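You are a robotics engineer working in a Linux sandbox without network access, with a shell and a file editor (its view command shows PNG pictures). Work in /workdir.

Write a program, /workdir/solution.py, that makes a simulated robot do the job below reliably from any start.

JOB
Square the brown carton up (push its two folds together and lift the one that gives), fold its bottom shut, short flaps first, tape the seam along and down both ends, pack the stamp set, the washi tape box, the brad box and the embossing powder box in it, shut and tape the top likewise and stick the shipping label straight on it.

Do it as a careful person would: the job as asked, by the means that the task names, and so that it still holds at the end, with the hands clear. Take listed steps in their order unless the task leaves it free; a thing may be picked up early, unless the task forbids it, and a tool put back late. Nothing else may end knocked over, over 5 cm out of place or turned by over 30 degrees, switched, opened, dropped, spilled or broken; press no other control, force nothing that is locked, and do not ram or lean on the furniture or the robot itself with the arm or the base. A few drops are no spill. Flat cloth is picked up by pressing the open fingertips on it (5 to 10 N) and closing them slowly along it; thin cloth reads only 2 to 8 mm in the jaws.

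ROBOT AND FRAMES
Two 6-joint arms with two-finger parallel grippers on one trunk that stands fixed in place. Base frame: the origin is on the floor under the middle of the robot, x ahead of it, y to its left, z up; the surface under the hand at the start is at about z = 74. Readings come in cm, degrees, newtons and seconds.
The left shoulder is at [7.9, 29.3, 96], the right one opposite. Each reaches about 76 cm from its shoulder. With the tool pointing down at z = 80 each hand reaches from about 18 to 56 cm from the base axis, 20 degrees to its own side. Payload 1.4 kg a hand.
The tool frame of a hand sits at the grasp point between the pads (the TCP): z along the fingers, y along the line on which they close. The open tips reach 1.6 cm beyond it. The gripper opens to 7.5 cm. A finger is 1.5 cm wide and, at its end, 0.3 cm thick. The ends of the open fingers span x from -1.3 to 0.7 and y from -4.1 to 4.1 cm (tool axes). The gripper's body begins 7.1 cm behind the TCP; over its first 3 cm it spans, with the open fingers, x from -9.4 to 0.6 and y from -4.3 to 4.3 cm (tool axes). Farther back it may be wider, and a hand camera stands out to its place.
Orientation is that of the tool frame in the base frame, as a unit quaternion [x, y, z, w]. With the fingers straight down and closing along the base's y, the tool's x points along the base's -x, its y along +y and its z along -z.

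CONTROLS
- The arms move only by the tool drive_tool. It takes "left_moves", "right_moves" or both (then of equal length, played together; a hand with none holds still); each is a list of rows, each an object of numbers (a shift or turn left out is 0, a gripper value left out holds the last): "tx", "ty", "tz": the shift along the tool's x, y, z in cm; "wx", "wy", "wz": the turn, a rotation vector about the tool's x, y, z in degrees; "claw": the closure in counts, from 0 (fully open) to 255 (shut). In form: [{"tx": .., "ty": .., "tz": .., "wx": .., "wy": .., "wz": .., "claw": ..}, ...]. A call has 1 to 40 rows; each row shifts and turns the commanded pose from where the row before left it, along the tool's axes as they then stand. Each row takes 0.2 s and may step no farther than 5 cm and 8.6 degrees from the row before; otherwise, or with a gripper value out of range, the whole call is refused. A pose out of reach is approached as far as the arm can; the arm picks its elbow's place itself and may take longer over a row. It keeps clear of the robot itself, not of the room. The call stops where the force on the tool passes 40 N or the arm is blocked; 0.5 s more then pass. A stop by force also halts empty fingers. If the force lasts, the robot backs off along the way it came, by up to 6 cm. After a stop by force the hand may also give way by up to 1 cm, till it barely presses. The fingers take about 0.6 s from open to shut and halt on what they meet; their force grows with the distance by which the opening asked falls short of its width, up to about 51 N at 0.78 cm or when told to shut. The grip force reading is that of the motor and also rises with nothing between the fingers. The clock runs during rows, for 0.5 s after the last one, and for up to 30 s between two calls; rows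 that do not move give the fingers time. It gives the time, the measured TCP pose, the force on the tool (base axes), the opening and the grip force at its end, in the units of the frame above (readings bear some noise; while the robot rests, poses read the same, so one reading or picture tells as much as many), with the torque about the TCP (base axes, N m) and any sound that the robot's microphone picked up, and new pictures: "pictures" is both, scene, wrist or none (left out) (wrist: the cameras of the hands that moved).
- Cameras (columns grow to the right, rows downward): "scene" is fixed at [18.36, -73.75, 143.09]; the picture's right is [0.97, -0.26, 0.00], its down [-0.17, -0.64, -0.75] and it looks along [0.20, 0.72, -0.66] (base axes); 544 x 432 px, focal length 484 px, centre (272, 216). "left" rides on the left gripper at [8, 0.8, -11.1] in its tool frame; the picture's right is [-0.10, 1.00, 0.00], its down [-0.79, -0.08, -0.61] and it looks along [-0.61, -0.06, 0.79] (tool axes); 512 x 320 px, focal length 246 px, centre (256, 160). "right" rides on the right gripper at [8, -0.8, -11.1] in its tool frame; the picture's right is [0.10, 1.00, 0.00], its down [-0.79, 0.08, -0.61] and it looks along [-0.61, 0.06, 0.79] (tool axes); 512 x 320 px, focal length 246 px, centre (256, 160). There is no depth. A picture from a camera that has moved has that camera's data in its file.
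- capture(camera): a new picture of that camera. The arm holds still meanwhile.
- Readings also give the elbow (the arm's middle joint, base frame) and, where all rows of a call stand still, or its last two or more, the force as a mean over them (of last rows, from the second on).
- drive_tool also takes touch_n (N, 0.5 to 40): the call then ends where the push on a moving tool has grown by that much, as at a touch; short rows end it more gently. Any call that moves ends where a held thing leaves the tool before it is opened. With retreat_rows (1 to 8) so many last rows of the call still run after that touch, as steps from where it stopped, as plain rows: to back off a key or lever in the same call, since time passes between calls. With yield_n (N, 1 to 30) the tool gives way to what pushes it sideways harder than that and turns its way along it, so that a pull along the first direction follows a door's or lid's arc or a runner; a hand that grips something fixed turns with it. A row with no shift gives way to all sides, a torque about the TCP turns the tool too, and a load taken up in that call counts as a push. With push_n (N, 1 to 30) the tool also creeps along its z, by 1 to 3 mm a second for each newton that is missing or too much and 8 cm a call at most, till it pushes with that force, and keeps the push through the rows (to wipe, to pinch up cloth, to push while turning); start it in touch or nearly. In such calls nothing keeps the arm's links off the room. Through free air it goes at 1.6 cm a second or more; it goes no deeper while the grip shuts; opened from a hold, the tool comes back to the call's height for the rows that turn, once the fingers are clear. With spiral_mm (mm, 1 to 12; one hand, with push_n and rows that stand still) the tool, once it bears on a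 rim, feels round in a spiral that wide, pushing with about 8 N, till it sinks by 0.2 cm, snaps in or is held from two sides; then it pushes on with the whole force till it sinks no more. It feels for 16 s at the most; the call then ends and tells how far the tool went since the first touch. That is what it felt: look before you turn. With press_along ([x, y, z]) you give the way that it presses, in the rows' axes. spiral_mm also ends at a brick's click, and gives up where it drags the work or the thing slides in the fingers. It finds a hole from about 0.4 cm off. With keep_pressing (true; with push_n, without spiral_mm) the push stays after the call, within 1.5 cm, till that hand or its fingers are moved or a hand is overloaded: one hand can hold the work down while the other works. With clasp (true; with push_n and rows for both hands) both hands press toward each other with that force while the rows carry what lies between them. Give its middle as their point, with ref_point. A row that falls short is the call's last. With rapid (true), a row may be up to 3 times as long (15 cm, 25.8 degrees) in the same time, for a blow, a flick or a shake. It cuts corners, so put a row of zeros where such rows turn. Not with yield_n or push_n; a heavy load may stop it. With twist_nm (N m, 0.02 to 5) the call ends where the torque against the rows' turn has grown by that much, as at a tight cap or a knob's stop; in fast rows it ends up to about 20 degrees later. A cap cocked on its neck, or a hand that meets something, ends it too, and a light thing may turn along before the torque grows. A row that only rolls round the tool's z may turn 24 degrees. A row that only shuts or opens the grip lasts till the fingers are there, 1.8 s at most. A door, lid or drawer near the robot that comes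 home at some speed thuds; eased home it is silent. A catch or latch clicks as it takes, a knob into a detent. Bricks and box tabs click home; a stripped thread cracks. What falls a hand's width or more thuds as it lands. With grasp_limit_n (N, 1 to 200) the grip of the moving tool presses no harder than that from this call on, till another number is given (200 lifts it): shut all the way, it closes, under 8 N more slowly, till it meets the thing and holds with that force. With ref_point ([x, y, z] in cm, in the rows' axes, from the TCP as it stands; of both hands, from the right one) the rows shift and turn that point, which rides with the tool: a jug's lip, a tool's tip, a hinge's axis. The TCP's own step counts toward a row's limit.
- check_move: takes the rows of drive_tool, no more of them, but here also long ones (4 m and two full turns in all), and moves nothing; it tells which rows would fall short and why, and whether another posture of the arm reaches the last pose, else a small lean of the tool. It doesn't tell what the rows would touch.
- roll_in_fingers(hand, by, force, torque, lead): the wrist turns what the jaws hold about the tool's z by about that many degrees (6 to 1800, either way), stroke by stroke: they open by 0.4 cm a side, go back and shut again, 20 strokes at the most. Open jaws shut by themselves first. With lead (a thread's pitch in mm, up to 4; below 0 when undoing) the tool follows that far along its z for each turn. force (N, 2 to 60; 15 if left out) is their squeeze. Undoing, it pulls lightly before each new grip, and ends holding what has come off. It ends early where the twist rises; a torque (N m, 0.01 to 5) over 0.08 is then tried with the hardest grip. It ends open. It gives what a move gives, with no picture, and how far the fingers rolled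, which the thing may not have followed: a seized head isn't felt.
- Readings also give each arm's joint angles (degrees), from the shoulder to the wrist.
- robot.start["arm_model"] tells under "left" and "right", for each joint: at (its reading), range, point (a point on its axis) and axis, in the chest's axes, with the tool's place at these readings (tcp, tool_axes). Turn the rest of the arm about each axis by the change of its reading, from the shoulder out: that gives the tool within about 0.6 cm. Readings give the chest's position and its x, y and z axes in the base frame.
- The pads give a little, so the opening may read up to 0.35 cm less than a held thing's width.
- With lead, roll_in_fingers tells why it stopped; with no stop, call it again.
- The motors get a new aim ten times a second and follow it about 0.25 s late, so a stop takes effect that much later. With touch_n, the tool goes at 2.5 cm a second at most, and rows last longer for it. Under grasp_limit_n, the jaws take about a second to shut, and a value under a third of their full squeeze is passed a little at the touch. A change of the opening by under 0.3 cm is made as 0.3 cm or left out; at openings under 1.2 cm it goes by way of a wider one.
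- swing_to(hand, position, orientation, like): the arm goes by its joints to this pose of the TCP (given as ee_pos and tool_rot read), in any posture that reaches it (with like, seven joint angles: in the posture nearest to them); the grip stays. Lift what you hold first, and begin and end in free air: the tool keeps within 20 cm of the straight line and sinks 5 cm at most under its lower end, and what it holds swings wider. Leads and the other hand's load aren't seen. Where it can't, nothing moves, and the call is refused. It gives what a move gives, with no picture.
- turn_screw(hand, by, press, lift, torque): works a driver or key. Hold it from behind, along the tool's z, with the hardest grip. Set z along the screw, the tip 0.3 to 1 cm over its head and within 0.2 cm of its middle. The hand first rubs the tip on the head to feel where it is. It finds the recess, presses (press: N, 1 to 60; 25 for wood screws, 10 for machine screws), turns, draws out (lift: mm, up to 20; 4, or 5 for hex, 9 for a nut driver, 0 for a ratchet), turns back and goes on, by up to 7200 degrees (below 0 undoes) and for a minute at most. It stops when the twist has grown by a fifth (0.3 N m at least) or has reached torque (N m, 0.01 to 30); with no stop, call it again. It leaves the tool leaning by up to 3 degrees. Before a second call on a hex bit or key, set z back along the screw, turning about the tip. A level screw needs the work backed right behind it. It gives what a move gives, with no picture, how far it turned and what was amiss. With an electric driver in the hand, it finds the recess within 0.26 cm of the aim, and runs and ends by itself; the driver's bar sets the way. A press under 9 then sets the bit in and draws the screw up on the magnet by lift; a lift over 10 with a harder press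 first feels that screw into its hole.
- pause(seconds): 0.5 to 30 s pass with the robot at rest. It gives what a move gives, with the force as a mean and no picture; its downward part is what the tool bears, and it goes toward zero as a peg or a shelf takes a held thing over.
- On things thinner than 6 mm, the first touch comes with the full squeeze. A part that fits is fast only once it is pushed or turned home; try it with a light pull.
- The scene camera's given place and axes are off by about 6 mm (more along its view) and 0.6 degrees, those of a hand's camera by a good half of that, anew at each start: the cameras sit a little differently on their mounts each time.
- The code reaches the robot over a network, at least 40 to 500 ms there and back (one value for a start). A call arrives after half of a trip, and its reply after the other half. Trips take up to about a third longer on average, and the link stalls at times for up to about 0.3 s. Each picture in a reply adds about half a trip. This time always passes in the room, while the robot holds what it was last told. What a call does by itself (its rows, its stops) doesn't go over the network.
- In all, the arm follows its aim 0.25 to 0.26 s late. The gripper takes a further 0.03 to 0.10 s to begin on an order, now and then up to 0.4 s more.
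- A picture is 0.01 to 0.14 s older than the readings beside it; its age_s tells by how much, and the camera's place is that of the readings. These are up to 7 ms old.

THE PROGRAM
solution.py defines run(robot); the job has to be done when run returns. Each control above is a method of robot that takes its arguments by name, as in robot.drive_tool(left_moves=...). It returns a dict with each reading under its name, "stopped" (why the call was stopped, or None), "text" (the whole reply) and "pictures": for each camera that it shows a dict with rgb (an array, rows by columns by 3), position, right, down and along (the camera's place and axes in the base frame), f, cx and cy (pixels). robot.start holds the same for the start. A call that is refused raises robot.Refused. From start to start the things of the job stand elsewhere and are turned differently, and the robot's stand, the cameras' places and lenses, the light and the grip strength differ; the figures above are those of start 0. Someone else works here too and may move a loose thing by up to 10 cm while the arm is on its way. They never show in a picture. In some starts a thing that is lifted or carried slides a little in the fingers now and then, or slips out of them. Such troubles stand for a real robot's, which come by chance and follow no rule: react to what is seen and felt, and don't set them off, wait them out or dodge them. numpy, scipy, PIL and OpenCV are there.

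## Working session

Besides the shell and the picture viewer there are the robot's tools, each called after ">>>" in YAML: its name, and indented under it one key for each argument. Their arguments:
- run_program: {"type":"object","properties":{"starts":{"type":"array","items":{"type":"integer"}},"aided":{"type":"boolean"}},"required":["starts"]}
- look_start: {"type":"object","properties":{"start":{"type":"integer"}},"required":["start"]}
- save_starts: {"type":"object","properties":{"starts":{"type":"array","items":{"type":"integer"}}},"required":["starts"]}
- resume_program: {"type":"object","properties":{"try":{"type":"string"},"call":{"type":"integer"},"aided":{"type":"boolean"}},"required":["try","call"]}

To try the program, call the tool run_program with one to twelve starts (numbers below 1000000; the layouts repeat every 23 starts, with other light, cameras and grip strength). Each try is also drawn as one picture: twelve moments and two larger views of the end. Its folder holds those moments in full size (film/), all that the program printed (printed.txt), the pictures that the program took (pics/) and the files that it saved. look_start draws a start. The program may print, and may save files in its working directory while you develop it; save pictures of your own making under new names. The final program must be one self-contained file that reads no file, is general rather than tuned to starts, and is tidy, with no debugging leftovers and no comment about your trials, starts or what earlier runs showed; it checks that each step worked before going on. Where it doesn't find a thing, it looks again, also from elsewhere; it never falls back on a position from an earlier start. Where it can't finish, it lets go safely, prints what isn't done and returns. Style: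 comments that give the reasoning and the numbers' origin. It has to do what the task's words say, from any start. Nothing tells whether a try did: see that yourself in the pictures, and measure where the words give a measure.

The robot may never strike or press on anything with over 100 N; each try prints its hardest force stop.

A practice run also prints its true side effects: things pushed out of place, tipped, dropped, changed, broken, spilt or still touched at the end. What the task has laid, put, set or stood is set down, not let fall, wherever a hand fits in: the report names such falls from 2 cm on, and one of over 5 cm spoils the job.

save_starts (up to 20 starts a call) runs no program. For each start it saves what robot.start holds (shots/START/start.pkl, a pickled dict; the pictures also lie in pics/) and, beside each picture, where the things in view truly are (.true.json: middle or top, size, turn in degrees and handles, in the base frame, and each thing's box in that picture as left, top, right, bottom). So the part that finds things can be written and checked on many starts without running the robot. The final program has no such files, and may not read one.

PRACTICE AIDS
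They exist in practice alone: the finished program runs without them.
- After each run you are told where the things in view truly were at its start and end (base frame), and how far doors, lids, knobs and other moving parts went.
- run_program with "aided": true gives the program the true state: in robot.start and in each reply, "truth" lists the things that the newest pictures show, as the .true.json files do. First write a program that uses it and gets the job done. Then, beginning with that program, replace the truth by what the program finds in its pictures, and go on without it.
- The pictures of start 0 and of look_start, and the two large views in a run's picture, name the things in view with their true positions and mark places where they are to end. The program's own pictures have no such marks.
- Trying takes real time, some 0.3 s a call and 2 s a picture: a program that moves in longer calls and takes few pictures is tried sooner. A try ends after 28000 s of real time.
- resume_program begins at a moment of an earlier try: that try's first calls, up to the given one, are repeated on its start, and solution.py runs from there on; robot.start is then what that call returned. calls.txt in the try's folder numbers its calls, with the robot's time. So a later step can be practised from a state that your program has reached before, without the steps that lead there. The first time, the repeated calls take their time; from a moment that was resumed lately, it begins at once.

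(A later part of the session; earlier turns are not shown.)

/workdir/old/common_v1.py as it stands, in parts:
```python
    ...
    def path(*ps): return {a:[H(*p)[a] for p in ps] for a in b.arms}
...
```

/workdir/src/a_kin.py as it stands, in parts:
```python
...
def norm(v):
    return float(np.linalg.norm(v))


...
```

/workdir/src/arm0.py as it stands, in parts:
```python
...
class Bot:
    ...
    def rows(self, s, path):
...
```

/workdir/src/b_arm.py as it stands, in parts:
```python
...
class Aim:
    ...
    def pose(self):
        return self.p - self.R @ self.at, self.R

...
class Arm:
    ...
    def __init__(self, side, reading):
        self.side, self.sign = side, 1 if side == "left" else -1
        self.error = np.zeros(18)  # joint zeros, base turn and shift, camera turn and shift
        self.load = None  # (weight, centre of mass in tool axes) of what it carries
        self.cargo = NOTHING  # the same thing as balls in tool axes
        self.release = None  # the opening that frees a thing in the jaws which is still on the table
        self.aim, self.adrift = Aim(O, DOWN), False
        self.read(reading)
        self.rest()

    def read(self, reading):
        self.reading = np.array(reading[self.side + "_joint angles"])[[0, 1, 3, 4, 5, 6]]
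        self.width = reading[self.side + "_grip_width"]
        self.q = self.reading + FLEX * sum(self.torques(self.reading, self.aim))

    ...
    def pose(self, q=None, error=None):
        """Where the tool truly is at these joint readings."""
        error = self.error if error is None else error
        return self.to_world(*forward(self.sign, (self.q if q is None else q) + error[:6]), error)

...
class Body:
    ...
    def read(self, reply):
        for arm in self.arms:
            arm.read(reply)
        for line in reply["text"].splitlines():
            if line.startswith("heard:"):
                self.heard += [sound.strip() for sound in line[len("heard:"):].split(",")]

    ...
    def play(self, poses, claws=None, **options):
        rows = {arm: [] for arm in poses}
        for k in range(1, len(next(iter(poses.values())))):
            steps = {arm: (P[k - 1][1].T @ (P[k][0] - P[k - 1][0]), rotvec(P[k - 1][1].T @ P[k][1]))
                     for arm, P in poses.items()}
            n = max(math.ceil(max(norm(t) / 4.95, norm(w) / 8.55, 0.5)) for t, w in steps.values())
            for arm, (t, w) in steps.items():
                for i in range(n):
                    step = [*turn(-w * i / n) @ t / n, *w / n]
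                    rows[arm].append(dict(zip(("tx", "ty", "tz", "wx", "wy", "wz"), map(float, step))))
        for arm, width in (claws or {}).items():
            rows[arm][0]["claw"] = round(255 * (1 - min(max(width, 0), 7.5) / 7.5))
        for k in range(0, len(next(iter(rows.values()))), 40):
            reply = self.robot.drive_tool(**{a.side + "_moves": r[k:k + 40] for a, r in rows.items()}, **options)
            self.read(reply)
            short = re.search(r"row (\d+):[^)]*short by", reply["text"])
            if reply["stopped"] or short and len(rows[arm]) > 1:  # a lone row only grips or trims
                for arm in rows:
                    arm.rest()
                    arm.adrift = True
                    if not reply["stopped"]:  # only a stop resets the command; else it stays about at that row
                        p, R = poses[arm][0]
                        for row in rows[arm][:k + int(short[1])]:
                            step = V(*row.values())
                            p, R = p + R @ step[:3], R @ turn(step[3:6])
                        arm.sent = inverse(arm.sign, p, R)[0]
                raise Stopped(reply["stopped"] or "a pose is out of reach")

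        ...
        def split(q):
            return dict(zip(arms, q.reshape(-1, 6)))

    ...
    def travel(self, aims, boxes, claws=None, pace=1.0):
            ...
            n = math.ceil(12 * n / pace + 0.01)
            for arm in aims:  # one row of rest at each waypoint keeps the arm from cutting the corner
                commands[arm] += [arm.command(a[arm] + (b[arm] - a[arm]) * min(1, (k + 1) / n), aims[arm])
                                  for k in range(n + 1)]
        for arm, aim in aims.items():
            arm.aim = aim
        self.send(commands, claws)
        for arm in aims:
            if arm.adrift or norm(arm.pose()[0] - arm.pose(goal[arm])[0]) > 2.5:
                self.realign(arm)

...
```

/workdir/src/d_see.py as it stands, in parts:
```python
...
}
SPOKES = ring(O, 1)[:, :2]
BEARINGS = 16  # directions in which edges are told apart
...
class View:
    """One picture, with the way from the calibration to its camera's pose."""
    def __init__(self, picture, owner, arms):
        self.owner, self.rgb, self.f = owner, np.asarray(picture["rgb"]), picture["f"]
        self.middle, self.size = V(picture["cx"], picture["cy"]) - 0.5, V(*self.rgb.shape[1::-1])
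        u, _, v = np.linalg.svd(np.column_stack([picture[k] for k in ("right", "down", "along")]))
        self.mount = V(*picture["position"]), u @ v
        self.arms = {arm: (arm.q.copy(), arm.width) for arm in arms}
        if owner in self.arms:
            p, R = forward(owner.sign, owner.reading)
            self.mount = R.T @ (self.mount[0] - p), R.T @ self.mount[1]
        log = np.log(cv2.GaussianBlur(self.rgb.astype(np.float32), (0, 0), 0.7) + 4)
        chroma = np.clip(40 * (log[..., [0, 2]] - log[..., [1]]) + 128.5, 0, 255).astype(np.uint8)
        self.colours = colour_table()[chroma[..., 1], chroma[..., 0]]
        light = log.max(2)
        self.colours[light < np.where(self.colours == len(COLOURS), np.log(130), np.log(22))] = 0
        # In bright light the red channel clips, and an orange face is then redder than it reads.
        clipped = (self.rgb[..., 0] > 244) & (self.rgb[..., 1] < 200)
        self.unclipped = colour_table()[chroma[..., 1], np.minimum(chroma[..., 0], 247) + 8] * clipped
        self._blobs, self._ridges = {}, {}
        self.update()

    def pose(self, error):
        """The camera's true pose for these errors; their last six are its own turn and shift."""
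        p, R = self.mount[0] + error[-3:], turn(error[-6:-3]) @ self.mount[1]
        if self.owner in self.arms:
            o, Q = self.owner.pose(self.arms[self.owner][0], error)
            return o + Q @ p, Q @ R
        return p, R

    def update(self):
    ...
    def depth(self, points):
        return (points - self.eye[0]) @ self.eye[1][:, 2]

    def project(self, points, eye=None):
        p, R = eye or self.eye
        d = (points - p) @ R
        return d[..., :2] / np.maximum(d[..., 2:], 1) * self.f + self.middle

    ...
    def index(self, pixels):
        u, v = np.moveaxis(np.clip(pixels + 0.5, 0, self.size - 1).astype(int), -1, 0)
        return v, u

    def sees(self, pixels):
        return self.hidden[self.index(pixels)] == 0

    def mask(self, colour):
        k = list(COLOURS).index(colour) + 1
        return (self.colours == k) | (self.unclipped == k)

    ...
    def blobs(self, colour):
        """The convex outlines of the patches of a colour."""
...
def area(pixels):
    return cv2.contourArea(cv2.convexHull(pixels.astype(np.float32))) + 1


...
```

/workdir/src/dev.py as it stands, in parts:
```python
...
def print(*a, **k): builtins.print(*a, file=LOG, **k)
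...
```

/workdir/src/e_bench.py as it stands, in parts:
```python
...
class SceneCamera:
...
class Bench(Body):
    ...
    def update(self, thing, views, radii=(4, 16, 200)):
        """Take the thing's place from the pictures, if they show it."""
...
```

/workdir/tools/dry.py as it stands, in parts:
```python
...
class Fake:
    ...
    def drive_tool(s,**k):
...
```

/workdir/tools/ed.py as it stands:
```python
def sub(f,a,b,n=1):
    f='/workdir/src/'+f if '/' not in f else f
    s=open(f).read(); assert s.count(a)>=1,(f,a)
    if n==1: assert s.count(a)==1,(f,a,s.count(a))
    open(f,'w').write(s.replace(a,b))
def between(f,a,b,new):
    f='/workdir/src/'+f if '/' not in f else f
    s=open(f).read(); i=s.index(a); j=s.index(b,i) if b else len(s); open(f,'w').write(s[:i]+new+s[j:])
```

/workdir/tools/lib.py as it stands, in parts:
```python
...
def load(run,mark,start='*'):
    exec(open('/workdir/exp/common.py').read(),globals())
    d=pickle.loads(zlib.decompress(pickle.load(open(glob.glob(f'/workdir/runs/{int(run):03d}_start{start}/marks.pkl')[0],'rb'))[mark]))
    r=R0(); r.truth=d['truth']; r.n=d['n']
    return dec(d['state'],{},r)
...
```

```bash
cd /workdir && cat src/e_bench.py
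```

```text
# --------------------------------------------------------------- the workplace

CAMERA, CAMERA_RAY = V(8, 0, -11.1), unit(V(-0.37, 0, 0.976))  # the ray passes clear of the shut fingers
SPOTS = np.array([(x, y, TABLE + 2) for x in range(22, 72, 4) for y in range(-58, 30, 4)], float)  # the hands' reach
# How far each part of the calibration may be off, from the robot's description.
ARM_SPREAD = V(1, 1.5, 1.5, 4, 2, 2, 1, 1.5, 0.5, 2, 0.5, 0.7, 0.2, 0.2, 0.2, 0.2, 0.2, 0.1)
SCENE_SPREAD = V(0.5, 0.5, 0.5, 0.8, 0.8, 0.8)


def in_view(aim, points):
    """Which points a hand's camera would show, well inside the picture and beside the shut fingers."""
    p, R = aim.pose()
    d = ((points - p) @ R - CAMERA) @ frame(V(-0.61, 0, 0.79), Y)
    u, v = 246 * d[:, :2].T / np.maximum(d[:, 2], 1)
    return (np.abs(u) < 230) & (-140 < v) & (v < 90) & (np.abs(u) > 48 + 0.8 * v) & (d[:, 2] < 62)


def showing(views, points, count):
    """So many of the views, those that have the most of the points in them."""
    return sorted(views, key=lambda view: -view.sees(view.project(points)).sum())[:count]


class SceneCamera:
    side = "scene"

    def __init__(self):
        self.error = np.zeros(6)


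class Bench(Body):
    """The robot together with what it knows of the table and the things on it."""

    def __init__(self, robot):
        super().__init__(robot)
        self.scene, self.things, self.carton = SceneCamera(), make_things(), None
        self.gun, self.label = self.things["tape gun"], self.things["label"]
        self.table = Box((75, 0, TABLE - 5), np.eye(3), (120, 200, 10))
        self.near_edge, self.fixtures = None, []
        self.watched = []  # pictures of the carton taken since it was last touched
        self.doubts = []  # the other shapes in which a step that went wrong may have left it
        self.missed = {}  # by name, the place at which a last look has not shown a thing
        self.put_back = None  # how to get rid of what a hand holds
        self.rng = np.random.default_rng(1)
        self.parking = {arm: self.parking_place(arm, robot.start["pictures"]["scene"]["position"]) for arm in self.arms}

    def obstacles(self, *but):
        solids = [thing for thing in (*self.things.values(), self.carton) if thing and thing.p is not None]
        return [self.table] + self.fixtures + [box for thing in solids if thing not in but for box in thing.boxes()]

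    def go(self, aims, claws=None, but=(), pace=1.0):
        """Through free air; an idle other arm that is in the way is parked."""
        idle = [arm for arm in self.arms if arm not in aims and not arm.aim.push.any() and not len(arm.cargo)]
        with contextlib.suppress(NoWay):
            if all(separation(arm.balls(arm.joints(aim)[0]), other.balls()) > 3 for arm, aim in aims.items() for other in idle):
                return self.travel(aims, self.obstacles(*but), claws, pace)
        for arm in idle or aims:
            self.travel({arm: self.parking[arm]}, self.obstacles(*but), pace=pace)
        self.travel(aims, self.obstacles(*but), claws, pace)

    def park(self, *arms, claws=None):
        self.go({arm: self.parking[arm] for arm in arms}, claws)

    def parking_place(self, arm, eye):
        """A place beside the table's middle where the arm hides little from the scene camera."""
        rays = np.linspace(eye, SPOTS[SPOTS[:, 1] > -45], 40)

        def hides(aim):
            balls = arm.balls(arm.joints(aim)[0])[-34:]
            return (cdist(rays.reshape(-1, 3), balls[:, :3]) < balls[:, 3] + 1.5).reshape(40, -1).any(0).sum()

        turns = [Rz(arm.sign * angle) for angle in range(15, 130, 15)]
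        return min((Aim(shoulder(arm.sign) + R @ V(23, 0, -2), R @ DOWN) for R in turns), key=hides)

    def look(self, *cameras):
        return [View(self.robot.capture(camera=c.side)["pictures"][c.side], c, self.arms) for c in cameras]

    def viewpoints(self, arm, target, near, far, lean, count, toward=-Z):
        """Reachable free aims from which the hand's camera sees the target, with their joint angles."""
        boxes, found, carton = self.obstacles(), [], self.carton
        aimed_at = [carton] if carton and Box(carton.p, carton.R, (WIDTH, LENGTH, HEIGHT)).distance(target) < 2.5 else []
        blinds = [box for box in self.obstacles(*aimed_at) if box.distance(target) > 2]
        to_ray, other = frame(CAMERA_RAY, X).T, self.other(arm).balls(cargo=NOTHING)
        for _ in range(60 * count):
            ray = unit(toward + lean * np.cross(toward, self.rng.normal(size=3)))
            eye = target - self.rng.uniform(near, far) * ray
            aim = Aim(eye, frame(ray, self.rng.normal(size=3)) @ to_ray, CAMERA)
            if arm.margin(aim) > 8:
                q, line = arm.joints(aim)[0], np.c_[np.linspace(target, eye, 30), np.zeros(30)]
                if self.room({arm: q}, boxes) > 4.5 and min(clearance(line, blinds) - 1, separation(line, other) - 3) > 0:
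                    found.append((aim, q))
                    if len(found) == count:
                        break
        return found

    def peer(self, arm, points, near=30, far=48, toward=-Z, lean=0.4):
        """A picture of as many of the points as can be, from a viewpoint that is quick to reach."""
        choice = self.viewpoints(arm, points.mean(0), near, far, lean, 30, toward)
        if not choice:
            return []
        self.go({arm: max(choice, key=lambda c: 400 * in_view(c[0], points).mean() - norm(c[1] - arm.q))[0]})
        return self.look(arm)

    def scan(self):
        """Pictures that go over the whole table, piece by piece."""
        left = SPOTS
        for _ in range(8):
            choice = [(in_view(aim, left), arm, aim) for spot in self.rng.permutation(left)[:6] for arm in self.arms
                      if arm.sign * spot[1] > -18 for aim, _ in self.viewpoints(arm, spot, 36, 56, 0.4, 4)]
            if not choice or len(left) < 8:
                return
            seen, arm, aim = max(choice, key=lambda c: c[0].sum())
            self.go({arm: aim})
            yield self.look(arm)
            self.park(arm)
            left = left[~seen]

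    # ------------------------------------------------------------ calibration

    def adjust(self, views, within):
        """Fit both arms, the cameras and the things' places to all the pictures at once."""
        things = list(self.things.values())
        owners = [*self.arms, self.scene]
        sights = [(k, *sight) for k, thing in enumerate(things) for sight in sights_of(thing, views, within)]
        spread = np.r_[ARM_SPREAD, ARM_SPREAD, SCENE_SPREAD]

        def misfits(x):
            errors = dict(zip(owners, np.split(x[:42], [18, 36])))
            eyes = {view: view.pose(errors[view.owner]) for view in views}
            poses = [thing.on_table(y) for thing, y in zip(things, x[42:].reshape(-1, 3))]
            off = [s.misfit(poses[k][0] + points @ poses[k][1].T, eyes[s.view]) for k, s, points in sights]
            return np.concatenate(off + [2 * x[:42] / spread])  # the spokes of a patch err together

        x = np.concatenate([owner.error for owner in owners] + [thing.place() for thing in things])
        x = least_squares(misfits, x, ftol=1e-4, max_nfev=25).x
        for owner, error in zip(owners, np.split(x[:42], [18, 36])):
            owner.error = error
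        for thing, y in zip(things, x[42:].reshape(-1, 3)):
            thing.p, thing.R = thing.on_table(y)
        for view in views:
            view.update()
        for arm in self.arms:
            arm.aim = Aim(*arm.pose(), at=O)
        return {owner: sum(agreement([(s, points)], things[k].p, things[k].R) for k, s, points in sights
                           if s.view.owner is owner) for owner in owners}

    def discover(self, views):
        """A first place for each thing not yet found, from whichever single picture shows it best."""
        for thing in self.things.values():
            if thing.p is None:
                tries = [locate(thing, [view], self.plausible(thing)) for view in views]
                share, x = max(tries, key=lambda t: t[0])
                if share > 0.6 * len(thing.parts):
                    thing.p, thing.R = thing.on_table(x)

    def plausible(self, thing):
        """The test of a spot: within the arms' reach, and not on the gun, whose tape is orange too."""
        def test(spot):
            gun = thing is not self.gun and self.gun.p is not None and self.gun.boxes()
            side = 72 if thing.p is None else 95  # once found, a thing may roll off when it slips
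            return 14 < spot[0] < 95 and abs(spot[1]) < side and not (gun and clearance(V(*spot, 0)[None], gun) < 2)
        return test

    def survey(self):
        """Find everything, and learn where the hands truly are: their readings are some cm off."""
        # Until the things are found, the table's far part and a layer on all of it count as taken.
        self.fixtures = [Box((80, 0, 85), np.eye(3), (40, 200, 36)), Box((75, 0, 79), np.eye(3), (120, 200, 6))]
        views = [View(self.robot.start["pictures"][c.side], c, self.arms) for c in (self.scene, *self.arms)]
        self.park(*self.arms, claws=dict.fromkeys(self.arms, 0))
        views += self.look(self.scene)
        for more in itertools.chain([[]], self.scan()):
            views += more
            self.discover(views)
            if all(thing.p is not None for thing in self.things.values()):
                break
        self.park(*self.arms)
        missing = [thing.name for thing in self.things.values() if thing.p is None]
        if missing:
            raise Trouble("cannot see the " + " or the ".join(missing))
        self.adjust(views, 9)
        marks = np.array([thing.p for thing in self.things.values()])
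        for arm in self.arms:
            points = [c for c in self.viewpoints(arm, marks[:4].mean(0), 28, 55, 0.55, 200) if in_view(c[0], marks).sum() > 2]
            if arm is self.right:
                points += self.viewpoints(arm, self.gun.p, 30, 45, 0.4, 6)
            chosen = [(None, arm.q)]
            while len(chosen) < 13:  # postures as unlike as can be, the wrist's roll counting less
                chosen.append(max(points, key=lambda a: min(norm((a[1] - q) * V(1, 1, 1, 1, 1.3, 0.5)) for _, q in chosen)))
            chosen.pop(0)
            while chosen:
                aim, _ = chosen.pop(int(np.argmin([norm(q - arm.q) for _, q in chosen])))
                self.go({arm: aim})
                views += self.look(arm)
            self.park(arm)
        self.adjust(views, 8)
        if min(self.adjust(views, 2.5)[arm] for arm in self.arms) < 15:
            raise Trouble("the hand cameras do not agree on where the things are")
        self.find_near_edge(views)
        self.find_flat_carton(views)
        self.find_leaflet(views)

    def find_flat_carton(self, views):
        """It lies with its bottom flaps toward the robot, somewhere between the arms."""
        flat = Carton(O, Ry(-90), 2).placed((42, -18), 0)
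        flat = match_carton(flat, showing(views, flat.balls()[:, :3], 5), 22, 45)[0]
        self.carton, _, share = match_carton(flat, showing(views, flat.balls()[:, :3], 5), 2, 6)
        if share < 0.25:
            self.carton = flat
            self.watch_carton(*self.arms)

    def find_near_edge(self, views):
        """The table's edge is the strongest line across, short of all that stands on it."""
        nearest = min(box.corners()[:, 0].min() for thing in self.things.values() for box in thing.boxes())
        xs = np.arange(nearest - 12, nearest, 0.2)
        lines = np.array([cut_up(V(x, -40, TABLE), 52 * Y) for x in xs])
        scores = sum(view.along(view.ridges(4), lines)[0].sum(1) for view in showing(views, lines[:, :, 0], 8))
        self.near_edge = xs[np.argmax(scores)] if scores.max() > 30 else nearest - 1

    def find_leaflet(self, views):
        """An A3 sheet leans on a stand behind the carton; if it is not made out, the far part stays taken."""
        foot, across, up = V(62, -18, TABLE), 42 * Y, V(14.6, 0, 26.5)
        a = foot - across / 2
        pieces = np.array(cut_up(a, across) + cut_up(a + up, across) + cut_up(a, up) + cut_up(a + across, up))
        views = showing(views, pieces[:, 0], 6)
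        shift, angle, score, count = match_edges(views, [pieces] * len(views), foot, 20, 6)
        self.note("leaflet", foot + shift, angle, score / max(count, 40))
        self.fixtures = self.fixtures[:1]
        if score > 0.25 * max(count, 40):
            self.fixtures = [Box(foot + shift + Rz(angle) @ (share * up + 10 * X), Rz(angle), (21, 43, 3.4))
                             for share in np.linspace(0.06, 0.95, 8)]

    # ------------------------------------------------------------- looking again

    def update(self, thing, views, radii=(4, 16, 200)):
        """Take the thing's place from the pictures, if they show it."""
        test = self.plausible(thing)
        for radius in radii:
            share, x = locate(thing, views, lambda spot: test(spot) and norm((spot - thing.p)[:2]) < radius + 4)
            if share > 0.55 * len(thing.parts):
                thing.p, thing.R = thing.on_table(x)
                return True
        return False

    def follow_things(self, views):
        """Whatever is no longer where it was may have been moved by some cm."""
        for thing in self.things.values():
            if thing.p is not None and thing is not self.label and not sights_of(thing, views, 1.5):
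                self.update(thing, views, [12])

    def watch(self, thing, arm):
        """Look at a thing from near by, from more sides if its faces are in shadow, and then all over the table."""
        def near():
            for hand, lean in ((arm, 0.4), (arm, 0.15), (self.other(arm), 0.3), (arm, 0.5)):
                self.park(self.other(hand))
                yield self.peer(hand, thing.p[None], 24, 38 if hand is arm else 52, lean=lean)
            self.park(arm)

        views = []
        for more in itertools.chain(near(), self.scan()):
            views = views[-1:] + more
            if self.update(thing, views + self.look(self.scene)):
                return
        raise Trouble("cannot find the " + thing.name)

    def verify(self, name, place, seen):
        """A last look can be blinded by glare or shade, so it is overruled once the thing is found there anew."""
        before, self.missed[name] = self.missed.get(name), None if seen else place
        if not seen and (before is None or norm(before - place) > 1.5):
            raise Trouble("the %s is not where it was" % name)
        return seen

    def confirm(self, thing, arm):
        """A last look with the hand that is about to take it, which also cancels that hand's own error."""
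        sights = sights_of(thing, self.look(arm), 2)
        x = fit_pose(sights, thing.on_table, thing.place(), V(1, 1, 4))
        self.note("confirm", thing, x - thing.place(), agreement(sights, *thing.on_table(x)))
        if self.verify(thing.name, thing.p, agreement(sights, *thing.on_table(x)) > 0.25):
            thing.p, thing.R = thing.on_table(x)

    def watch_carton(self, *arms, views=()):
        """Look at the carton with the scene camera and these hands, till its place and its flaps are sure."""
        for attempt in range(4):
            if attempt or not views:
                views = sum((self.peer(arm, self.carton.corners(), 30 + 4 * attempt, 48) for arm in arms), [])
            views = views + self.look(self.scene)
            near = match_carton(self.carton, views, 2, 8)
            wide = max((match_carton(shape, views, 13 + 3 * attempt, 40) for shape in (self.carton, *self.doubts)),
                       key=lambda fit: fit[1])
            carton, _, share = match_shear(wide if wide[1] > 1.15 * near[1] else near, views)
            self.note("watch", carton, share, carton.flaps[0])
            if share > 0.24 - 0.02 * attempt:
                self.carton, self.doubts, self.watched = carton, [], views
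                self.follow_things(views)
                return views
        raise Trouble("cannot make out the carton")

    def know_carton(self):
        """The pictures of the carton as it stands now."""
        return self.watched or self.watch_carton(*self.arms)

    def check_carton(self):
        """A last look from the hands' places before they touch it: someone may have moved it."""
        views = self.look(self.scene, *self.arms)
        near, wide = (match_carton(self.carton, views, *span) for span in ((0.9, 3), (11, 24)))
        self.note("check", near[0], near[2], wide[1] / near[1])
        self.verify("carton", self.carton.p, wide[2] < 0.2 or wide[1] < 1.35 * near[1])

    def note(self, *a):
        pass

    # ------------------------------------------------------------------ planning

    def rate(self, arm, aims, boxes, touched=(), width=0):
        """Above 0 if the aims are in reach and clear of the boxes, up to 4 if amply so.

        Only the fingertips may come near the `touched` boxes.
        """
        margin, gap = min(arm.margin(aim) for aim in aims), 2.0
        if margin < 2:
            return margin - 12
        for aim in aims:
            q = arm.joints(aim)[0]
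            balls, guarded = arm.balls(q, width), arm.balls(arm.command(q, aim), width, False)
            gap = min(gap, clearance(balls, boxes) - 0.3, clearance(balls[TIP_BALLS:], touched) * 2,
                      clearance(np.vstack([balls, guarded]), STAND) - 0.6)
            if gap < -1:
                break
        return max(gap, -9) + np.clip(12 * gap, 0, min(margin - 2, 12)) / 6

    def apart(self, aims, widths=None):
        """The gap between the arms at these aims, and at the commands for them, which the robot's guard goes by."""
        places = {arm: arm.joints(aim)[0] for arm, aim in aims.items()}
        commands = {arm: arm.command(places[arm], aim) for arm, aim in aims.items()}
        widths = widths or dict.fromkeys(aims, 0)
        return min(self.room(places, [], widths),
                   separation(*(arm.balls(q, widths[arm], False, NOTHING) for arm, q in commands.items())))

    def seize(self, arm, thing, aim, opening, width, squeeze=FULL_GRIP):
        """Grip a thing that is so wide; aim(place) is where the hand goes for it."""
        self.go({arm: backed(aim(thing.place()), 10)}, {arm: opening})
        self.confirm(thing, arm)
        for aside in (0, 0.9, -0.9):  # if a finger comes to stand on the thing, a little to either side
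            goal = aim(thing.place())
            goal = goal.moved(aside * goal.R[:, 1])
            self.move({arm: backed(goal, 3)})
            self.settle(arm)
            self.move({arm: backed(goal, 0.6)}, step=1)
            self.note("reach", aside, (goal.p - arm.point()) @ goal.R)
            if (goal.p - arm.point()) @ goal.R[:, 2] < 1.4:
                break
        self.move({arm: goal})
        self.settle(arm)
        arm.release = opening
        self.grip({arm: 0}, grasp_limit_n=squeeze)
        self.note("seize", thing, arm.width, arm.point() - arm.aim.p)
        if not width - 0.7 < arm.width < width + 0.5:
            self.let_go(arm, opening)
            raise Trouble("missed the " + thing.name)

    def let_go(self, arm, opening):
        arm.load, arm.cargo, arm.release, self.put_back = None, NOTHING, opening, None
        self.grip({arm: opening})
        arm.release = None
        self.move({arm: backed(arm.aim, 6)})

    def cramped(self, arm):
        return min(clearance(arm.balls(), self.obstacles()), self.room({arm: arm.q}, [])) < 2.5

    def back_off(self, arm):
        """Draw the hand out into free air, by the way that has the most room."""
        def rate(aim):
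            rating = self.rate(arm, [aim], self.obstacles(), (), arm.width)
            return min(rating, self.room({arm: arm.joints(aim)[0]}, [])) if rating > -9 else rating

        for _ in range(3):
            if not self.cramped(arm):
                return
            p, R = arm.pose()
            ways = [back * R[:, 2] + up * Z for back, up in ((-5, 3), (-5, 0), (0, 5), (-2, 2), (-2, 0))]
            ways += [up * Z + 4 * side for up in (2, 0) for side in (arm.sign * Y, X, -X)]
            with contextlib.suppress(Stopped):
                self.move({arm: max((Aim(p + way, R, O) for way in ways), key=rate)}, step=1.2)

    def recover(self):
        """After a step went wrong: hands clear and empty, and nothing about the carton taken for granted."""
        self.watched = []
        with contextlib.suppress(Stopped):  # both at once: a push that is left alone would shear or shift the carton
            self.move({arm: Aim(*arm.pose(), O) for arm in self.arms})
        for arm in self.arms:
            if arm.release:
                self.let_go(arm, arm.release)
            self.back_off(arm)
            if arm.adrift:
                self.realign(arm)
        if self.put_back:
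            self.put_back()
        self.park(*self.arms)


def backed(aim, by):
    """The aim drawn back along the fingers."""
    return aim.moved(-by * aim.R[:, 2])


@contextlib.contextmanager
def as_if_holding(arm, load, cargo):
    before, (arm.load, arm.cargo) = (arm.load, arm.cargo), (load, cargo)
    yield
    arm.load, arm.cargo = before


def best(options, rate, enough=3.6):
    """The first option that rates well enough, else the best one; with its rating."""
    found = (None, -math.inf)
    for option in options:
        rating = rate(option)
        if rating > found[1]:
            found = (option, rating)
        if rating >= enough:
            break
    return found
```

```bash
cd /workdir && cat /tmp/c1.py; cat src/i_job.py; cat tools/final.py; nproc
```

```text
import sys,glob,cv2,numpy as np
exec(''.join(open(f).read() for f in sorted(glob.glob('/workdir/src/[a-d]_*.py'))))
ims=[]
for n in (1084,1117,1209,1244,319,384):
    bgr=cv2.imread('/workdir/runs/135_start73/pics/%03d_left.png'%n); rgb=bgr[...,::-1]
    log=np.log(cv2.GaussianBlur(rgb.astype(np.float32),(0,0),.7)+4); ch=log[...,[0,2]]-log[...,[1]]
    c=np.clip(40*ch+128.5,0,255).astype(np.uint8); col=colour_table()[c[...,1],c[...,0]]
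    o=bgr.copy(); o[col==6]=(255,0,0); o[col==1]=(0,255,0)
    r=np.clip(ch[...,0]*400,0,255).astype('u1'); b=np.clip(-ch[...,1]*150,0,255).astype('u1')
    ims.append(np.hstack([bgr[:160],o[:160],cv2.applyColorMap(r,cv2.COLORMAP_JET)[:160],cv2.applyColorMap(b,cv2.COLORMAP_JET)[:160]]))
    if n==1084: print(np.round(ch[55:90:4,178:215:6,0],2)); print(np.round(ch[55:90:4,178:215:6,1],2)); print(ch[50,300],ch[150,400],ch[20,350])
cv2.imwrite('/workdir/v/a.png',np.vstack(ims))


# --------------------------------------------------------------------- the job


class Job(PackWork):
    def rate_flaps(self, carton):
        rating = self.rate_deep(carton)
        for plan in [self.plan_shorts] * int(carton.flaps[0, 1::2].min() < 35) + [self.plan_longs]:
            rating = min(rating, plan(carton)[1]) if rating > 0 else rating
        return rating

    def measure_flaps(self):
        """The angles of the upper flaps: the long ones, and the short ones unless those hide them."""
        views, flaps = self.know_carton(), self.carton.flaps[0]
        for k in (0, 2, 1, 3):
            if k % 2 == 0 or flaps[::2].max() < 30:
                flaps[k] = flap_angle(self.carton, views, k)
        self.note("flaps", flaps)
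        return flaps[::2], flaps[1::2]

    def shut_shorts(self, deepest):
        """Unless the short flaps rest at 83 degrees or more, the long ones jam on them."""
        self.bring(self.rate_flaps, (15, 25, 5), V(41, -14))
        if self.measure_flaps()[1].min() < 35:
            for past in (4, 7, 10):  # from 9 degrees off square on, a fingertip slides along its flap and the tube gives way
                if self.carton.is_tube() and self.carton.shear < 86.5:
                    with contextlib.suppress(NoRoom):
                        self.carry(self.carton.skewed(self.carton.shear), past=past)
                    self.bring(self.rate_flaps, (15, 25, 5), V(41, -14))
            self.fold_pair(self.plan_shorts(self.carton))
            if self.measure_flaps()[1].min() < 30:
                raise Trouble("a short flap has not been folded")
        for force in (4, 6, 8):  # a flap that catches on a box's corner has to shove it aside
            self.bring(self.rate_deep, (15, 25, 5), V(41, -14), -0.3)
            self.bend_shorts(deepest, force)
            shorts = self.measure_flaps()[1]
            if shorts.min() > 85:
                break
        if shorts.min() < 72:
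            raise Trouble("a short flap springs back too far")

    def shut(self, deepest):
        """Fold the upper end's flaps, the short ones first."""
        longs = self.measure_flaps()[0]
        if longs.min() > 40:
            return
        if longs.max() < 30:
            self.shut_shorts(deepest)
        self.bring(lambda carton: self.plan_longs(carton)[1], (15, 25, 5), V(41, -14), 0)
        self.fold_pair(self.plan_longs(self.carton))
        if self.measure_flaps()[0].min() < 30:
            raise Trouble("a long flap has not been folded")

    def turn_over(self):
        """Name the other end the one in hand; upend() then brings it up."""
        self.carton.R = self.carton.R @ Ry(180)
        self.carton.flaps = self.carton.flaps[::-1, [2, 1, 0, 3]]

    def open_wide(self):
        self.bring(lambda carton: min(self.rate_packing(carton), self.plan_shorts(carton, 40)[1]), (15, 5, 25), V(40, -20))
        self.spread_shorts()
        if self.measure_flaps()[1].max() > -12:
            raise Trouble("the short flaps do not stay spread")

    def retry(self, step, times=10):
        """Run a step, which begins by seeing how things stand, again if it goes wrong."""
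        last = None
        for attempt in range(times):
            try:
                if last:
                    self.recover()
                if isinstance(last, NoRoom):
                    self.make_room()
                return step()
            except Exception as trouble:
                if attempt == times - 1:
                    raise
                print("Trying again:", trouble)
                last = trouble

    def steps(self):
        # At the top the short flaps cannot be bent as deep: the boxes lie under them.
        return [("find the things", self.survey),
                ("lay the tape gun ready", self.stage_gun),
                ("square the carton", self.square_up),
                ("stand it bottom up", self.upend),
                ("fold the bottom shut", functools.partial(self.shut, 155)),
                ("tape the bottom", self.tape),
                ("take the top in hand", self.turn_over),
                ("stand it top up", self.upend),
                ("spread the top flaps", self.open_wide),
                *[("pack the " + name, functools.partial(self.pack, self.things[name])) for name in GOODS],
                ("slide the boxes together", self.close_up),
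                ("fold the top shut", functools.partial(self.shut, 142)),
                ("tape the top", self.tape),
                ("put the tape gun back", self.restore_gun),
                ("stick the label on", self.stick_label),
                ("draw the hands back", self.recover)]


def run(robot):
    job = Job(robot)
    steps = job.steps()
    for k, (_, step) in enumerate(steps):
        try:
            job.retry(step)
        except Exception as error:  # whatever it was, nothing may be left hanging in a hand
            print("Giving up:", error)
            print("Not done:", "; ".join(name for name, _ in steps[k:-1]))
            with contextlib.suppress(Trouble, robot.Refused):
                job.retry(job.recover, 3)
            return
    print("The carton is packed, taped and labelled.")
# final.py : builds the final-form solution.py (no notes, no dev code)
import ast,glob,sys
s=''.join(open(f).read() for f in sorted(glob.glob('/workdir/src/[a-z]_*.py')))
lines=s.split('\n'); kill=set()
for n in ast.walk(ast.parse(s)):
    if isinstance(n,ast.Expr) and isinstance(n.value,ast.Call) and isinstance(n.value.func,ast.Attribute) and n.value.func.attr=='note':
        kill|=set(range(n.lineno-1,n.end_lineno))
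    if isinstance(n,ast.FunctionDef) and n.name=='note':
        kill|=set(range(n.lineno-1,n.end_lineno+1))
out='\n'.join(l for k,l in enumerate(lines) if k not in kill)
tree=ast.parse(out); assert '.note(' not in out
# unused locals and names
for f in ast.walk(tree):
    if isinstance(f,ast.FunctionDef):
        st={n.id for n in ast.walk(f) if isinstance(n,ast.Name) and isinstance(n.ctx,ast.Store)}|{a.arg for a in f.args.args}
        ld={n.id for n in ast.walk(f) if isinstance(n,ast.Name) and isinstance(n.ctx,ast.Load)}
        u=st-ld-{'_','self'}
        if u: print('unused in',f.name,u)
used={n.id for n in ast.walk(tree) if isinstance(n,ast.Name) and isinstance(n.ctx,ast.Load)}|{n.attr for n in ast.walk(tree) if isinstance(n,ast.Attribute) and isinstance(n.ctx,ast.Load)}
defs={n.name for n in ast.walk(tree) if isinstance(n,(ast.FunctionDef,ast.ClassDef))}|{n.id for t in tree.body if isinstance(t,ast.Assign) for n in ast.walk(t) if isinstance(n,ast.Name) and isinstance(n.ctx,ast.Store)}|{n.attr for n in ast.walk(tree) if isinstance(n,ast.Attribute) and isinstance(n.ctx,ast.Store)}
print('never used:',defs-used-{'run','__init__'})
print('lines',out.count('\n'),'longest',sorted((len(l),k+1) for k,l in enumerate(out.split('\n')))[-8:], 'over120', sum(len(l)>120 for l in out.split('\n')), 'over130', sum(len(l)>130 for l in out.split('\n')))
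open('/workdir/solution.py','w').write(out)
2
```

```bash
cd /workdir && cat > /tmp/e1.py <<'EOF'
exec(open('tools/ed.py').read())
sub('src/b_arm.py','''            reply = self.robot.drive_tool(**{a.side + "_moves": r[k:k + 40] for a, r in rows.items()}, **options)
            self.read(reply)
''','''            reply = self.robot.drive_tool(**{a.side + "_moves": r[k:k + 40] for a, r in rows.items()}, **options)
            for idle in self.arms:
                if reply["stopped"] and idle not in rows:  # a stop sets its command to its place too
                    idle.sent, idle.lead, idle.adrift = idle.reading, np.zeros(6), True
            self.read(reply)
''')
sub('src/b_arm.py','''            if arm.adrift or norm(arm.pose()[0] - arm.pose(goal[arm])[0]) > 2.5:
''','''            if arm.adrift or norm(arm.pose()[0] - arm.pose(goal[arm])[0]) > (2.5 if arm.load else 1.5):
''')
sub('src/b_arm.py','''        self.load = None  # (weight''','''        self.tints = []  # the table's colour as its camera shows it
        self.load = None  # (weight''')
sub('src/e_bench.py','''        self.error = np.zeros(6)
''','''        self.error, self.tints = np.zeros(6), []
''')
sub('src/e_bench.py','for aside in (0, 0.9, -0.9):','for aside in (0, 0.9, -0.9, 0):')
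sub('src/d_see.py','''SPOKES = ring''','''WOOD = V(0.28, -0.48)  # the table's colour in the same terms, by which each camera's colour cast is taken out
TABLE_POINTS = np.array([(x, y, TABLE) for x in range(34, 60, 2) for y in range(-56, 22, 2)], float)
SPOKES = ring''')
sub('src/d_see.py','''        log = np.log(cv2.GaussianBlur(self.rgb.astype(np.float32), (0, 0), 0.7) + 4)
        chroma = np.clip(40 * (log[..., [0, 2]] - log[..., [1]]) + 128.5, 0, 255).astype(np.uint8)
''','''        self.update()
        log = np.log(cv2.GaussianBlur(self.rgb.astype(np.float32), (0, 0), 0.7) + 4)
        chroma = log[..., [0, 2]] - log[..., [1]]
        chroma = np.clip(40 * (chroma - self.cast(chroma)) + 128.5, 0, 255).astype(np.uint8)
''')
sub('src/d_see.py','''        self._blobs, self._ridges = {}, {}
        self.update()
''','''        self._blobs, self._ridges = {}, {}

    def cast(self, chroma):
        """The camera's colour cast, from its first pictures: most of the table is bare, so the median is wood."""
        tints, pixels = self.owner.tints, self.project(TABLE_POINTS)
        if len(tints) < 3000:
            seen = self.index(pixels[self.sees(pixels) & (self.depth(TABLE_POINTS) > 5)])
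            light = self.rgb[seen].max(-1)
            tints.extend(chroma[seen][(70 < light) & (light < 245)])
        return np.clip(np.median(tints, axis=0) - WOOD, -0.15, 0.15) if len(tints) > 100 else 0
''')
EOF
cp -r src bak/src_140; python /tmp/e1.py; ls tools; ls runs | tail -60 | tr '\n' ' '; ls runs/135_start73/pics | head -12; cat runs/135_start73/pics/000_left.json; sed -n 1,60p tools/world.py
```

```text
brief.sh
build.py
cls.py
crop.py
dry.py
ed.py
final.py
fitkin.py
fp.py
inside.py
last.sh
layouts.json
layouts.py
lib.py
maps.py
mont.py
out.sh
pics.py
rect.py
stiff.py
truecam.py
tube.py
world.py
129_start39 129_start41 129_start42 129_start44 129_start45 130_start40 130_start43 130_start46 130_start47 130_start48 130_start49 130_start50 130_start51 130_start52 130_start53 130_start54 130_start55 131_start43 131_start49 131_start52 131_start53 131_start55 131_start56 131_start57 131_start58 131_start59 131_start60 131_start61 131_start62 132_start55 133_start55 134_start25 134_start28 134_start31 134_start39 134_start42 134_start44 134_start46 134_start51 134_start52 134_start54 134_start55 134_start56 135_start63 135_start64 135_start65 135_start66 135_start67 135_start68 135_start69 135_start70 135_start71 135_start72 135_start73 135_start74 136_start68 137_start68 138_start68 139_start45 140_start0 000_left.json
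000_left.png
000_right.json
000_right.png
000_scene.json
000_scene.png
002_scene.json
002_scene.png
005_left.json
005_left.png
008_left.json
008_left.png
{"position": [20.45, 43.83, 106.69], "right": [0.094, 0.9955, 0.0055], "down": [0.7968, -0.0786, 0.5992], "along": [0.5969, -0.0519, -0.8006], "f": 246.0, "cx": 256.0, "cy": 160.0, "age_s": 0.037}# planning-only dry run over layouts: world.py 0-22 [from_step] [-v]
exec(open('/workdir/tools/lib.py').read())
import sys
LAY=json.load(open('/workdir/tools/layouts.json')); VERB='-v' in sys.argv
def fmt(a):
    if isinstance(a,Carton): return 'C(%.0f,%.0f,%.0f)'%(*a.p[:2],heading(a.R))
    if isinstance(a,Thing): return a.name[:5]
    if isinstance(a,(float,np.floating)): return '%.1f'%a
    if isinstance(a,np.ndarray): return str(np.round(a,1).tolist())
    if isinstance(a,(tuple,list)): return '('+' '.join(map(fmt,a))+')'
    return str(a)
SHOW=os.environ.get('SHOW','bring').split(',')
class Rb:
    Refused=Trouble
    def pause(s,**k): pass
class FV:
    def shows(s,*a): return V(1)
def print(*a,**k):
    if a and a[0]=='Trying again:': B.out.append('AGAIN %s'%a[1])
    else: __import__('builtins').print(*a,**k)
class Dry(Job):
    def note(s,*a):
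        if a[0] in SHOW or VERB: s.out.append(' '.join(map(fmt,a)))
    def survey(s):
        L=s.L
        for k,x in L['things'].items(): t=s.things[k]; t.p,t.R=t.on_table(V(*x))
        if s.label.R[0,0]<0: s.label.R=s.label.R@Rz(180)
        s.gun.p,s.gun.R=s.gun.on_table(V(37.4+L['dx'],-46.9+L['dy'],10))
        s.carton=Carton(O,Ry(-90),2).placed(L['flat'][:2],L['flat'][2]); s.fixtures=[]
        s.near_edge=16+L['dx']
        s.fixtures=[Box(V(L['leaf'],-18.4+L['dy'],TABLE)+share*V(14.6,0,26.5)+10*X,np.eye(3),(21,43,3.4)) for share in np.linspace(.06,.95,8)]
        s.park(*s.arms,claws=dict.fromkeys(s.arms,0))
    def look(s,*c): s.pics+=len(c); return []
    def watch(s,t,arm): s.peer(arm,t.p[None],24,38)
    def watch_carton(s,*arms,views=()):
        if not views:
            for a in arms: s.peer(a,s.carton.corners(),30,48)
        s.watched=[1]; s.doubts=[]; return []
    def pause(s,t): pass
    def measure_flaps(s): s.know_carton(); return s.carton.flaps[0,::2],s.carton.flaps[0,1::2]
    def in_carton(s,t): return True
    def top_inside(s,t,v):
        s.gaps=getattr(s,'gaps',0)+1; return np.tile(V(0,6.2 if s.gaps%2 else 3,0),(50,1))
    def land(s,aims,steps=6): s.move(aims); return dict.fromkeys(aims,0)
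    def bare_spots(s,*a): return 0
    def look(s,*c): s.pics+=len(c); return [FV()] if traceback.extract_stack()[-2].name in ('peel_label','close_up') else []
    def roll(s,*keys,step=.5):
        y,z=Job.roll(s,*keys,step=step); s.heard.append('snap' if keys[-1]==CUT[-1] else 'rip')
        if keys[-1][2]==NEAR_LEAN and z>.5 and y<-11: return y+2.6,1.6
        if y>10.5 and z>1: return 11.6,0
        return y,z
    def find_label(s,pose,spread):
        p,R=pose(O); n=s.pics; s.peer(s.right, p + s.label.parts[0][1] @ R.T, 22, 38, unit(-R[:, 2] - Z), 0.3)
        if s.pics==n: s.out.append('NO LABEL VIEW')
        return O
    def check_carton(s): s.pics+=3
    def confirm(s,t,a): s.expect=HANDLE_WIDTH if t is s.gun else 0 if t is s.label else t.solids[0][1][1]
    def measure_gun(s,v): pass
    def drag(s,g): s.out.append('drag '+fmt(g)); Job.drag(s,g)
    def play(s,poses,claws=None,**k):
```

```bash
cd /workdir && cat > /tmp/c2.py <<'EOF'
import sys,glob,cv2,json,os,numpy as np
exec(''.join(open(f).read() for f in sorted(glob.glob('/workdir/src/[a-e]_*.py'))))
rows=[];names=list(COLOURS)
runs=sorted(glob.glob('/workdir/runs/135_*')+glob.glob('/workdir/runs/131_*')+glob.glob('/workdir/runs/130_*'))
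for r in runs:
    for cam in ('scene','left','right'):
        fs=sorted(glob.glob(r+'/pics/*_%s.png'%cam),key=lambda f:int(os.path.basename(f).split('_')[0]))[:(4 if cam=='scene' else 12)]
        if not fs: continue
        own=SceneCamera(); own2=SceneCamera(); own2.tints=[WOOD]*3001; A=np.zeros((2,len(names))); casts=[]
        for f in fs:
            pic=json.load(open(f[:-3]+'json')); pic['rgb']=cv2.imread(f)[...,::-1]
            for k,o in enumerate((own2,own)):
                v=View(pic,o,[])
                A[k]+=[sum(area(b) for b in v.blobs(c)) for c in names]
            casts.append(np.median(own.tints,axis=0)-WOOD if len(own.tints)>100 else V(9,9))
        rows.append((r.split('/')[-1],cam,casts[0],casts[-1],A[1]/np.maximum(A[0],1)))
np.set_printoptions(precision=2,suppress=True,linewidth=200)
C=np.array([r[3] for r in rows]); print('cast mean',C.mean(0),'sd',C.std(0))
for cam in ('scene','left','right'):
    C=np.array([r[3] for r in rows if r[1]==cam]); F=np.array([r[2] for r in rows if r[1]==cam]); print(cam,C.mean(0),C.std(0),'first off',np.abs(F-C).max(0))
Q=np.array([r[4] for r in rows]); print(names); print(np.percentile(Q,[0,2,10,50,90,98,100],axis=0))
for r in rows:
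    if (r[4][:6]<0.85).any() or (r[4][:6]>1.5).any(): print(*r)
EOF
export OMP_NUM_THREADS=1 OPENBLAS_NUM_THREADS=1; time python /tmp/c2.py
```

```text
cast mean [-0.01  0.01] sd [0.03 0.03]
scene [0. 0.] [0.03 0.04] first off [0.02 0.02]
left [-0.01  0.02] [0.03 0.02] first off [9.05 9.01]
right [-0.01  0.01] [0.03 0.03] first off [0.05 0.03]
['stamp set', 'washi tape box', 'brad box', 'embossing powder box', 'red', 'tape', 'white']
[[ 0.21  0.94  0.87  0.94  0.82  0.44  0.55]
 [ 0.69  0.95  0.93  0.95  0.87  0.5   0.57]
 [ 0.98  0.97  0.95  0.97  0.96  0.81  0.65]
 [ 1.01  0.99  1.    1.    1.    1.02  0.94]
 [ 1.06  1.02  1.03  1.05  1.08  1.51  1.24]
 [ 1.19  1.04  1.12  1.16  1.14  2.92  2.1 ]
 [ 3.4   1.05  1.19  1.19  1.17 40.19  3.1 ]]
130_start40 scene [-0.01  0.01] [-0.01  0.01] [1.01 1.   0.98 1.   1.   1.7  1.  ]
130_start43 right [ 0.02 -0.01] [ 0.01 -0.  ] [0.99 1.   1.   1.01 0.99 0.7  1.01]
130_start46 scene [0.03 0.04] [0.02 0.04] [0.72 0.98 1.04 1.11 0.98 1.22 0.71]
130_start47 scene [ 0.1  -0.05] [ 0.09 -0.05] [0.68 1.05 1.17 1.17 0.86 0.67 2.18]
130_start48 scene [-0.05  0.03] [-0.06  0.04] [ 1.14  0.99  0.96  0.96  1.01 40.19  0.77]
130_start49 left [-0.    0.02] [-0.01  0.03] [1.01 0.97 1.   1.01 1.   2.28 0.89]
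130_start51 scene [-0.03  0.09] [-0.02  0.08] [1.   0.95 0.96 1.02 1.   4.73 0.74]
130_start54 scene [ 0.06 -0.03] [ 0.06 -0.04] [0.57 1.02 1.05 1.07 1.   0.99 1.32]
131_start49 left [-0.    0.02] [-0.01  0.03] [1.   0.96 1.   1.01 1.   2.04 0.88]
131_start56 scene [0.03 0.04] [0.02 0.04] [0.84 0.95 1.06 1.05 0.98 0.99 0.79]
131_start57 scene [ 0.01 -0.01] [ 0.02 -0.02] [0.97 1.02 1.02 1.02 1.01 0.47 1.02]
131_start58 scene [0.04 0.02] [0.04 0.01] [1.   0.99 1.04 1.13 0.82 0.78 0.85]
131_start59 scene [ 0.02 -0.02] [ 0.03 -0.03] [0.98 1.02 1.02 1.02 0.98 0.8  1.24]
131_start59 left [ 0.01 -0.01] [-0.   -0.02] [1.   1.02 1.   0.99 1.03 0.82 1.21]
131_start60 scene [ 0.12 -0.05] [ 0.11 -0.06] [0.21 1.04 1.19 1.19 0.96 1.26 3.1 ]
131_start62 left [ 0.03 -0.03] [ 0.02 -0.03] [0.99 1.02 1.02 1.01 0.96 0.71 1.45]
135_start63 scene [-0.02  0.04] [-0.03  0.04] [1.02 0.96 0.96 1.   1.   0.82 0.94]
135_start64 scene [-0.03  0.01] [-0.03  0.02] [1.12 0.99 0.94 0.95 1.01 2.79 0.95]
135_start64 left [-0.04  0.02] [-0.02  0.  ] [1.02 1.   0.98 0.98 1.12 0.79 0.98]
135_start66 scene [-0.01 -0.01] [-0.02 -0.02] [1.03 1.01 0.98 0.97 1.   1.55 1.1 ]
135_start70 right [-0.06  0.01] [-0.08  0.04] [1.1  0.99 0.93 0.94 1.06 2.11 0.94]
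135_start71 right [-0.04  0.07] [-0.05  0.08] [1.07 0.96 0.97 1.   1.01 1.62 0.62]
135_start72 scene [-0.01  0.05] [-0.02  0.06] [1.04 0.98 1.   1.02 1.   0.71 0.65]
135_start72 left [-0.02  0.04] [-0.03  0.04] [1.03 0.94 0.98 0.99 1.06 2.94 0.84]
135_start72 right [-0.01  0.03] [-0.03  0.05] [1.02 0.97 0.97 0.98 1.01 1.63 0.68]
135_start73 scene [ 0.   -0.04] [-0.   -0.05] [0.99 1.02 1.   0.98 1.01 0.46 2.13]
135_start73 left [-0.13  0.07] [-0.11  0.06] [3.4  1.   0.89 0.97 1.17 0.44 0.76]
135_start73 right [-0.   -0.03] [-0.01 -0.03] [1.01 1.02 0.99 0.98 1.02 0.74 1.44]
135_start74 right [ 0.03 -0.01] [ 0.02 -0.01] [0.97 1.   1.12 1.01 0.84 1.03 1.17]
real	0m38.478s
user	0m32.467s
sys	0m6.800s
```

```bash
cd /workdir && cat > /tmp/c3.py <<'EOF'
import sys,glob,cv2,json,os,numpy as np
exec(''.join(open(f).read() for f in sorted(glob.glob('/workdir/src/[a-e]_*.py'))))
PAL=[(0,255,0),(255,0,255),(0,128,0),(0,255,255),(0,0,255),(255,0,0),(255,255,0)]
ims=[]
for spec in sys.argv[1:]:
    r,cam,n=spec.split(':'); r='/workdir/runs/'+r
    fs=sorted(glob.glob(r+'/pics/*_%s.png'%cam),key=lambda f:int(os.path.basename(f).split('_')[0]))
    own=SceneCamera(); own2=SceneCamera(); own2.tints=[WOOD]*3001
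    def load(f):
        pic=json.load(open(f[:-3]+'json')); pic['rgb']=cv2.imread(f)[...,::-1]; return pic
    for f in fs[:6]: View(load(f),own,[])
    f=[f for f in fs if int(os.path.basename(f).split('_')[0])>=int(n)][0]
    row=[]
    for o in (None,own2,own):
        im=cv2.imread(f)
        if o:
            v=View(load(f),o,[])
            for c,p in zip(COLOURS,PAL): im[v.mask(c)]=p
        row.append(cv2.resize(im,(512,320)) if cam=='scene' else im)
    ims.append(np.hstack(row))
cv2.imwrite('/workdir/v/a.png',np.vstack(ims))
EOF
python /tmp/c3.py 131_start60:scene:1 130_start54:scene:1 135_start71:right:40 135_start73:left:1084
```

```text
(no output)
```

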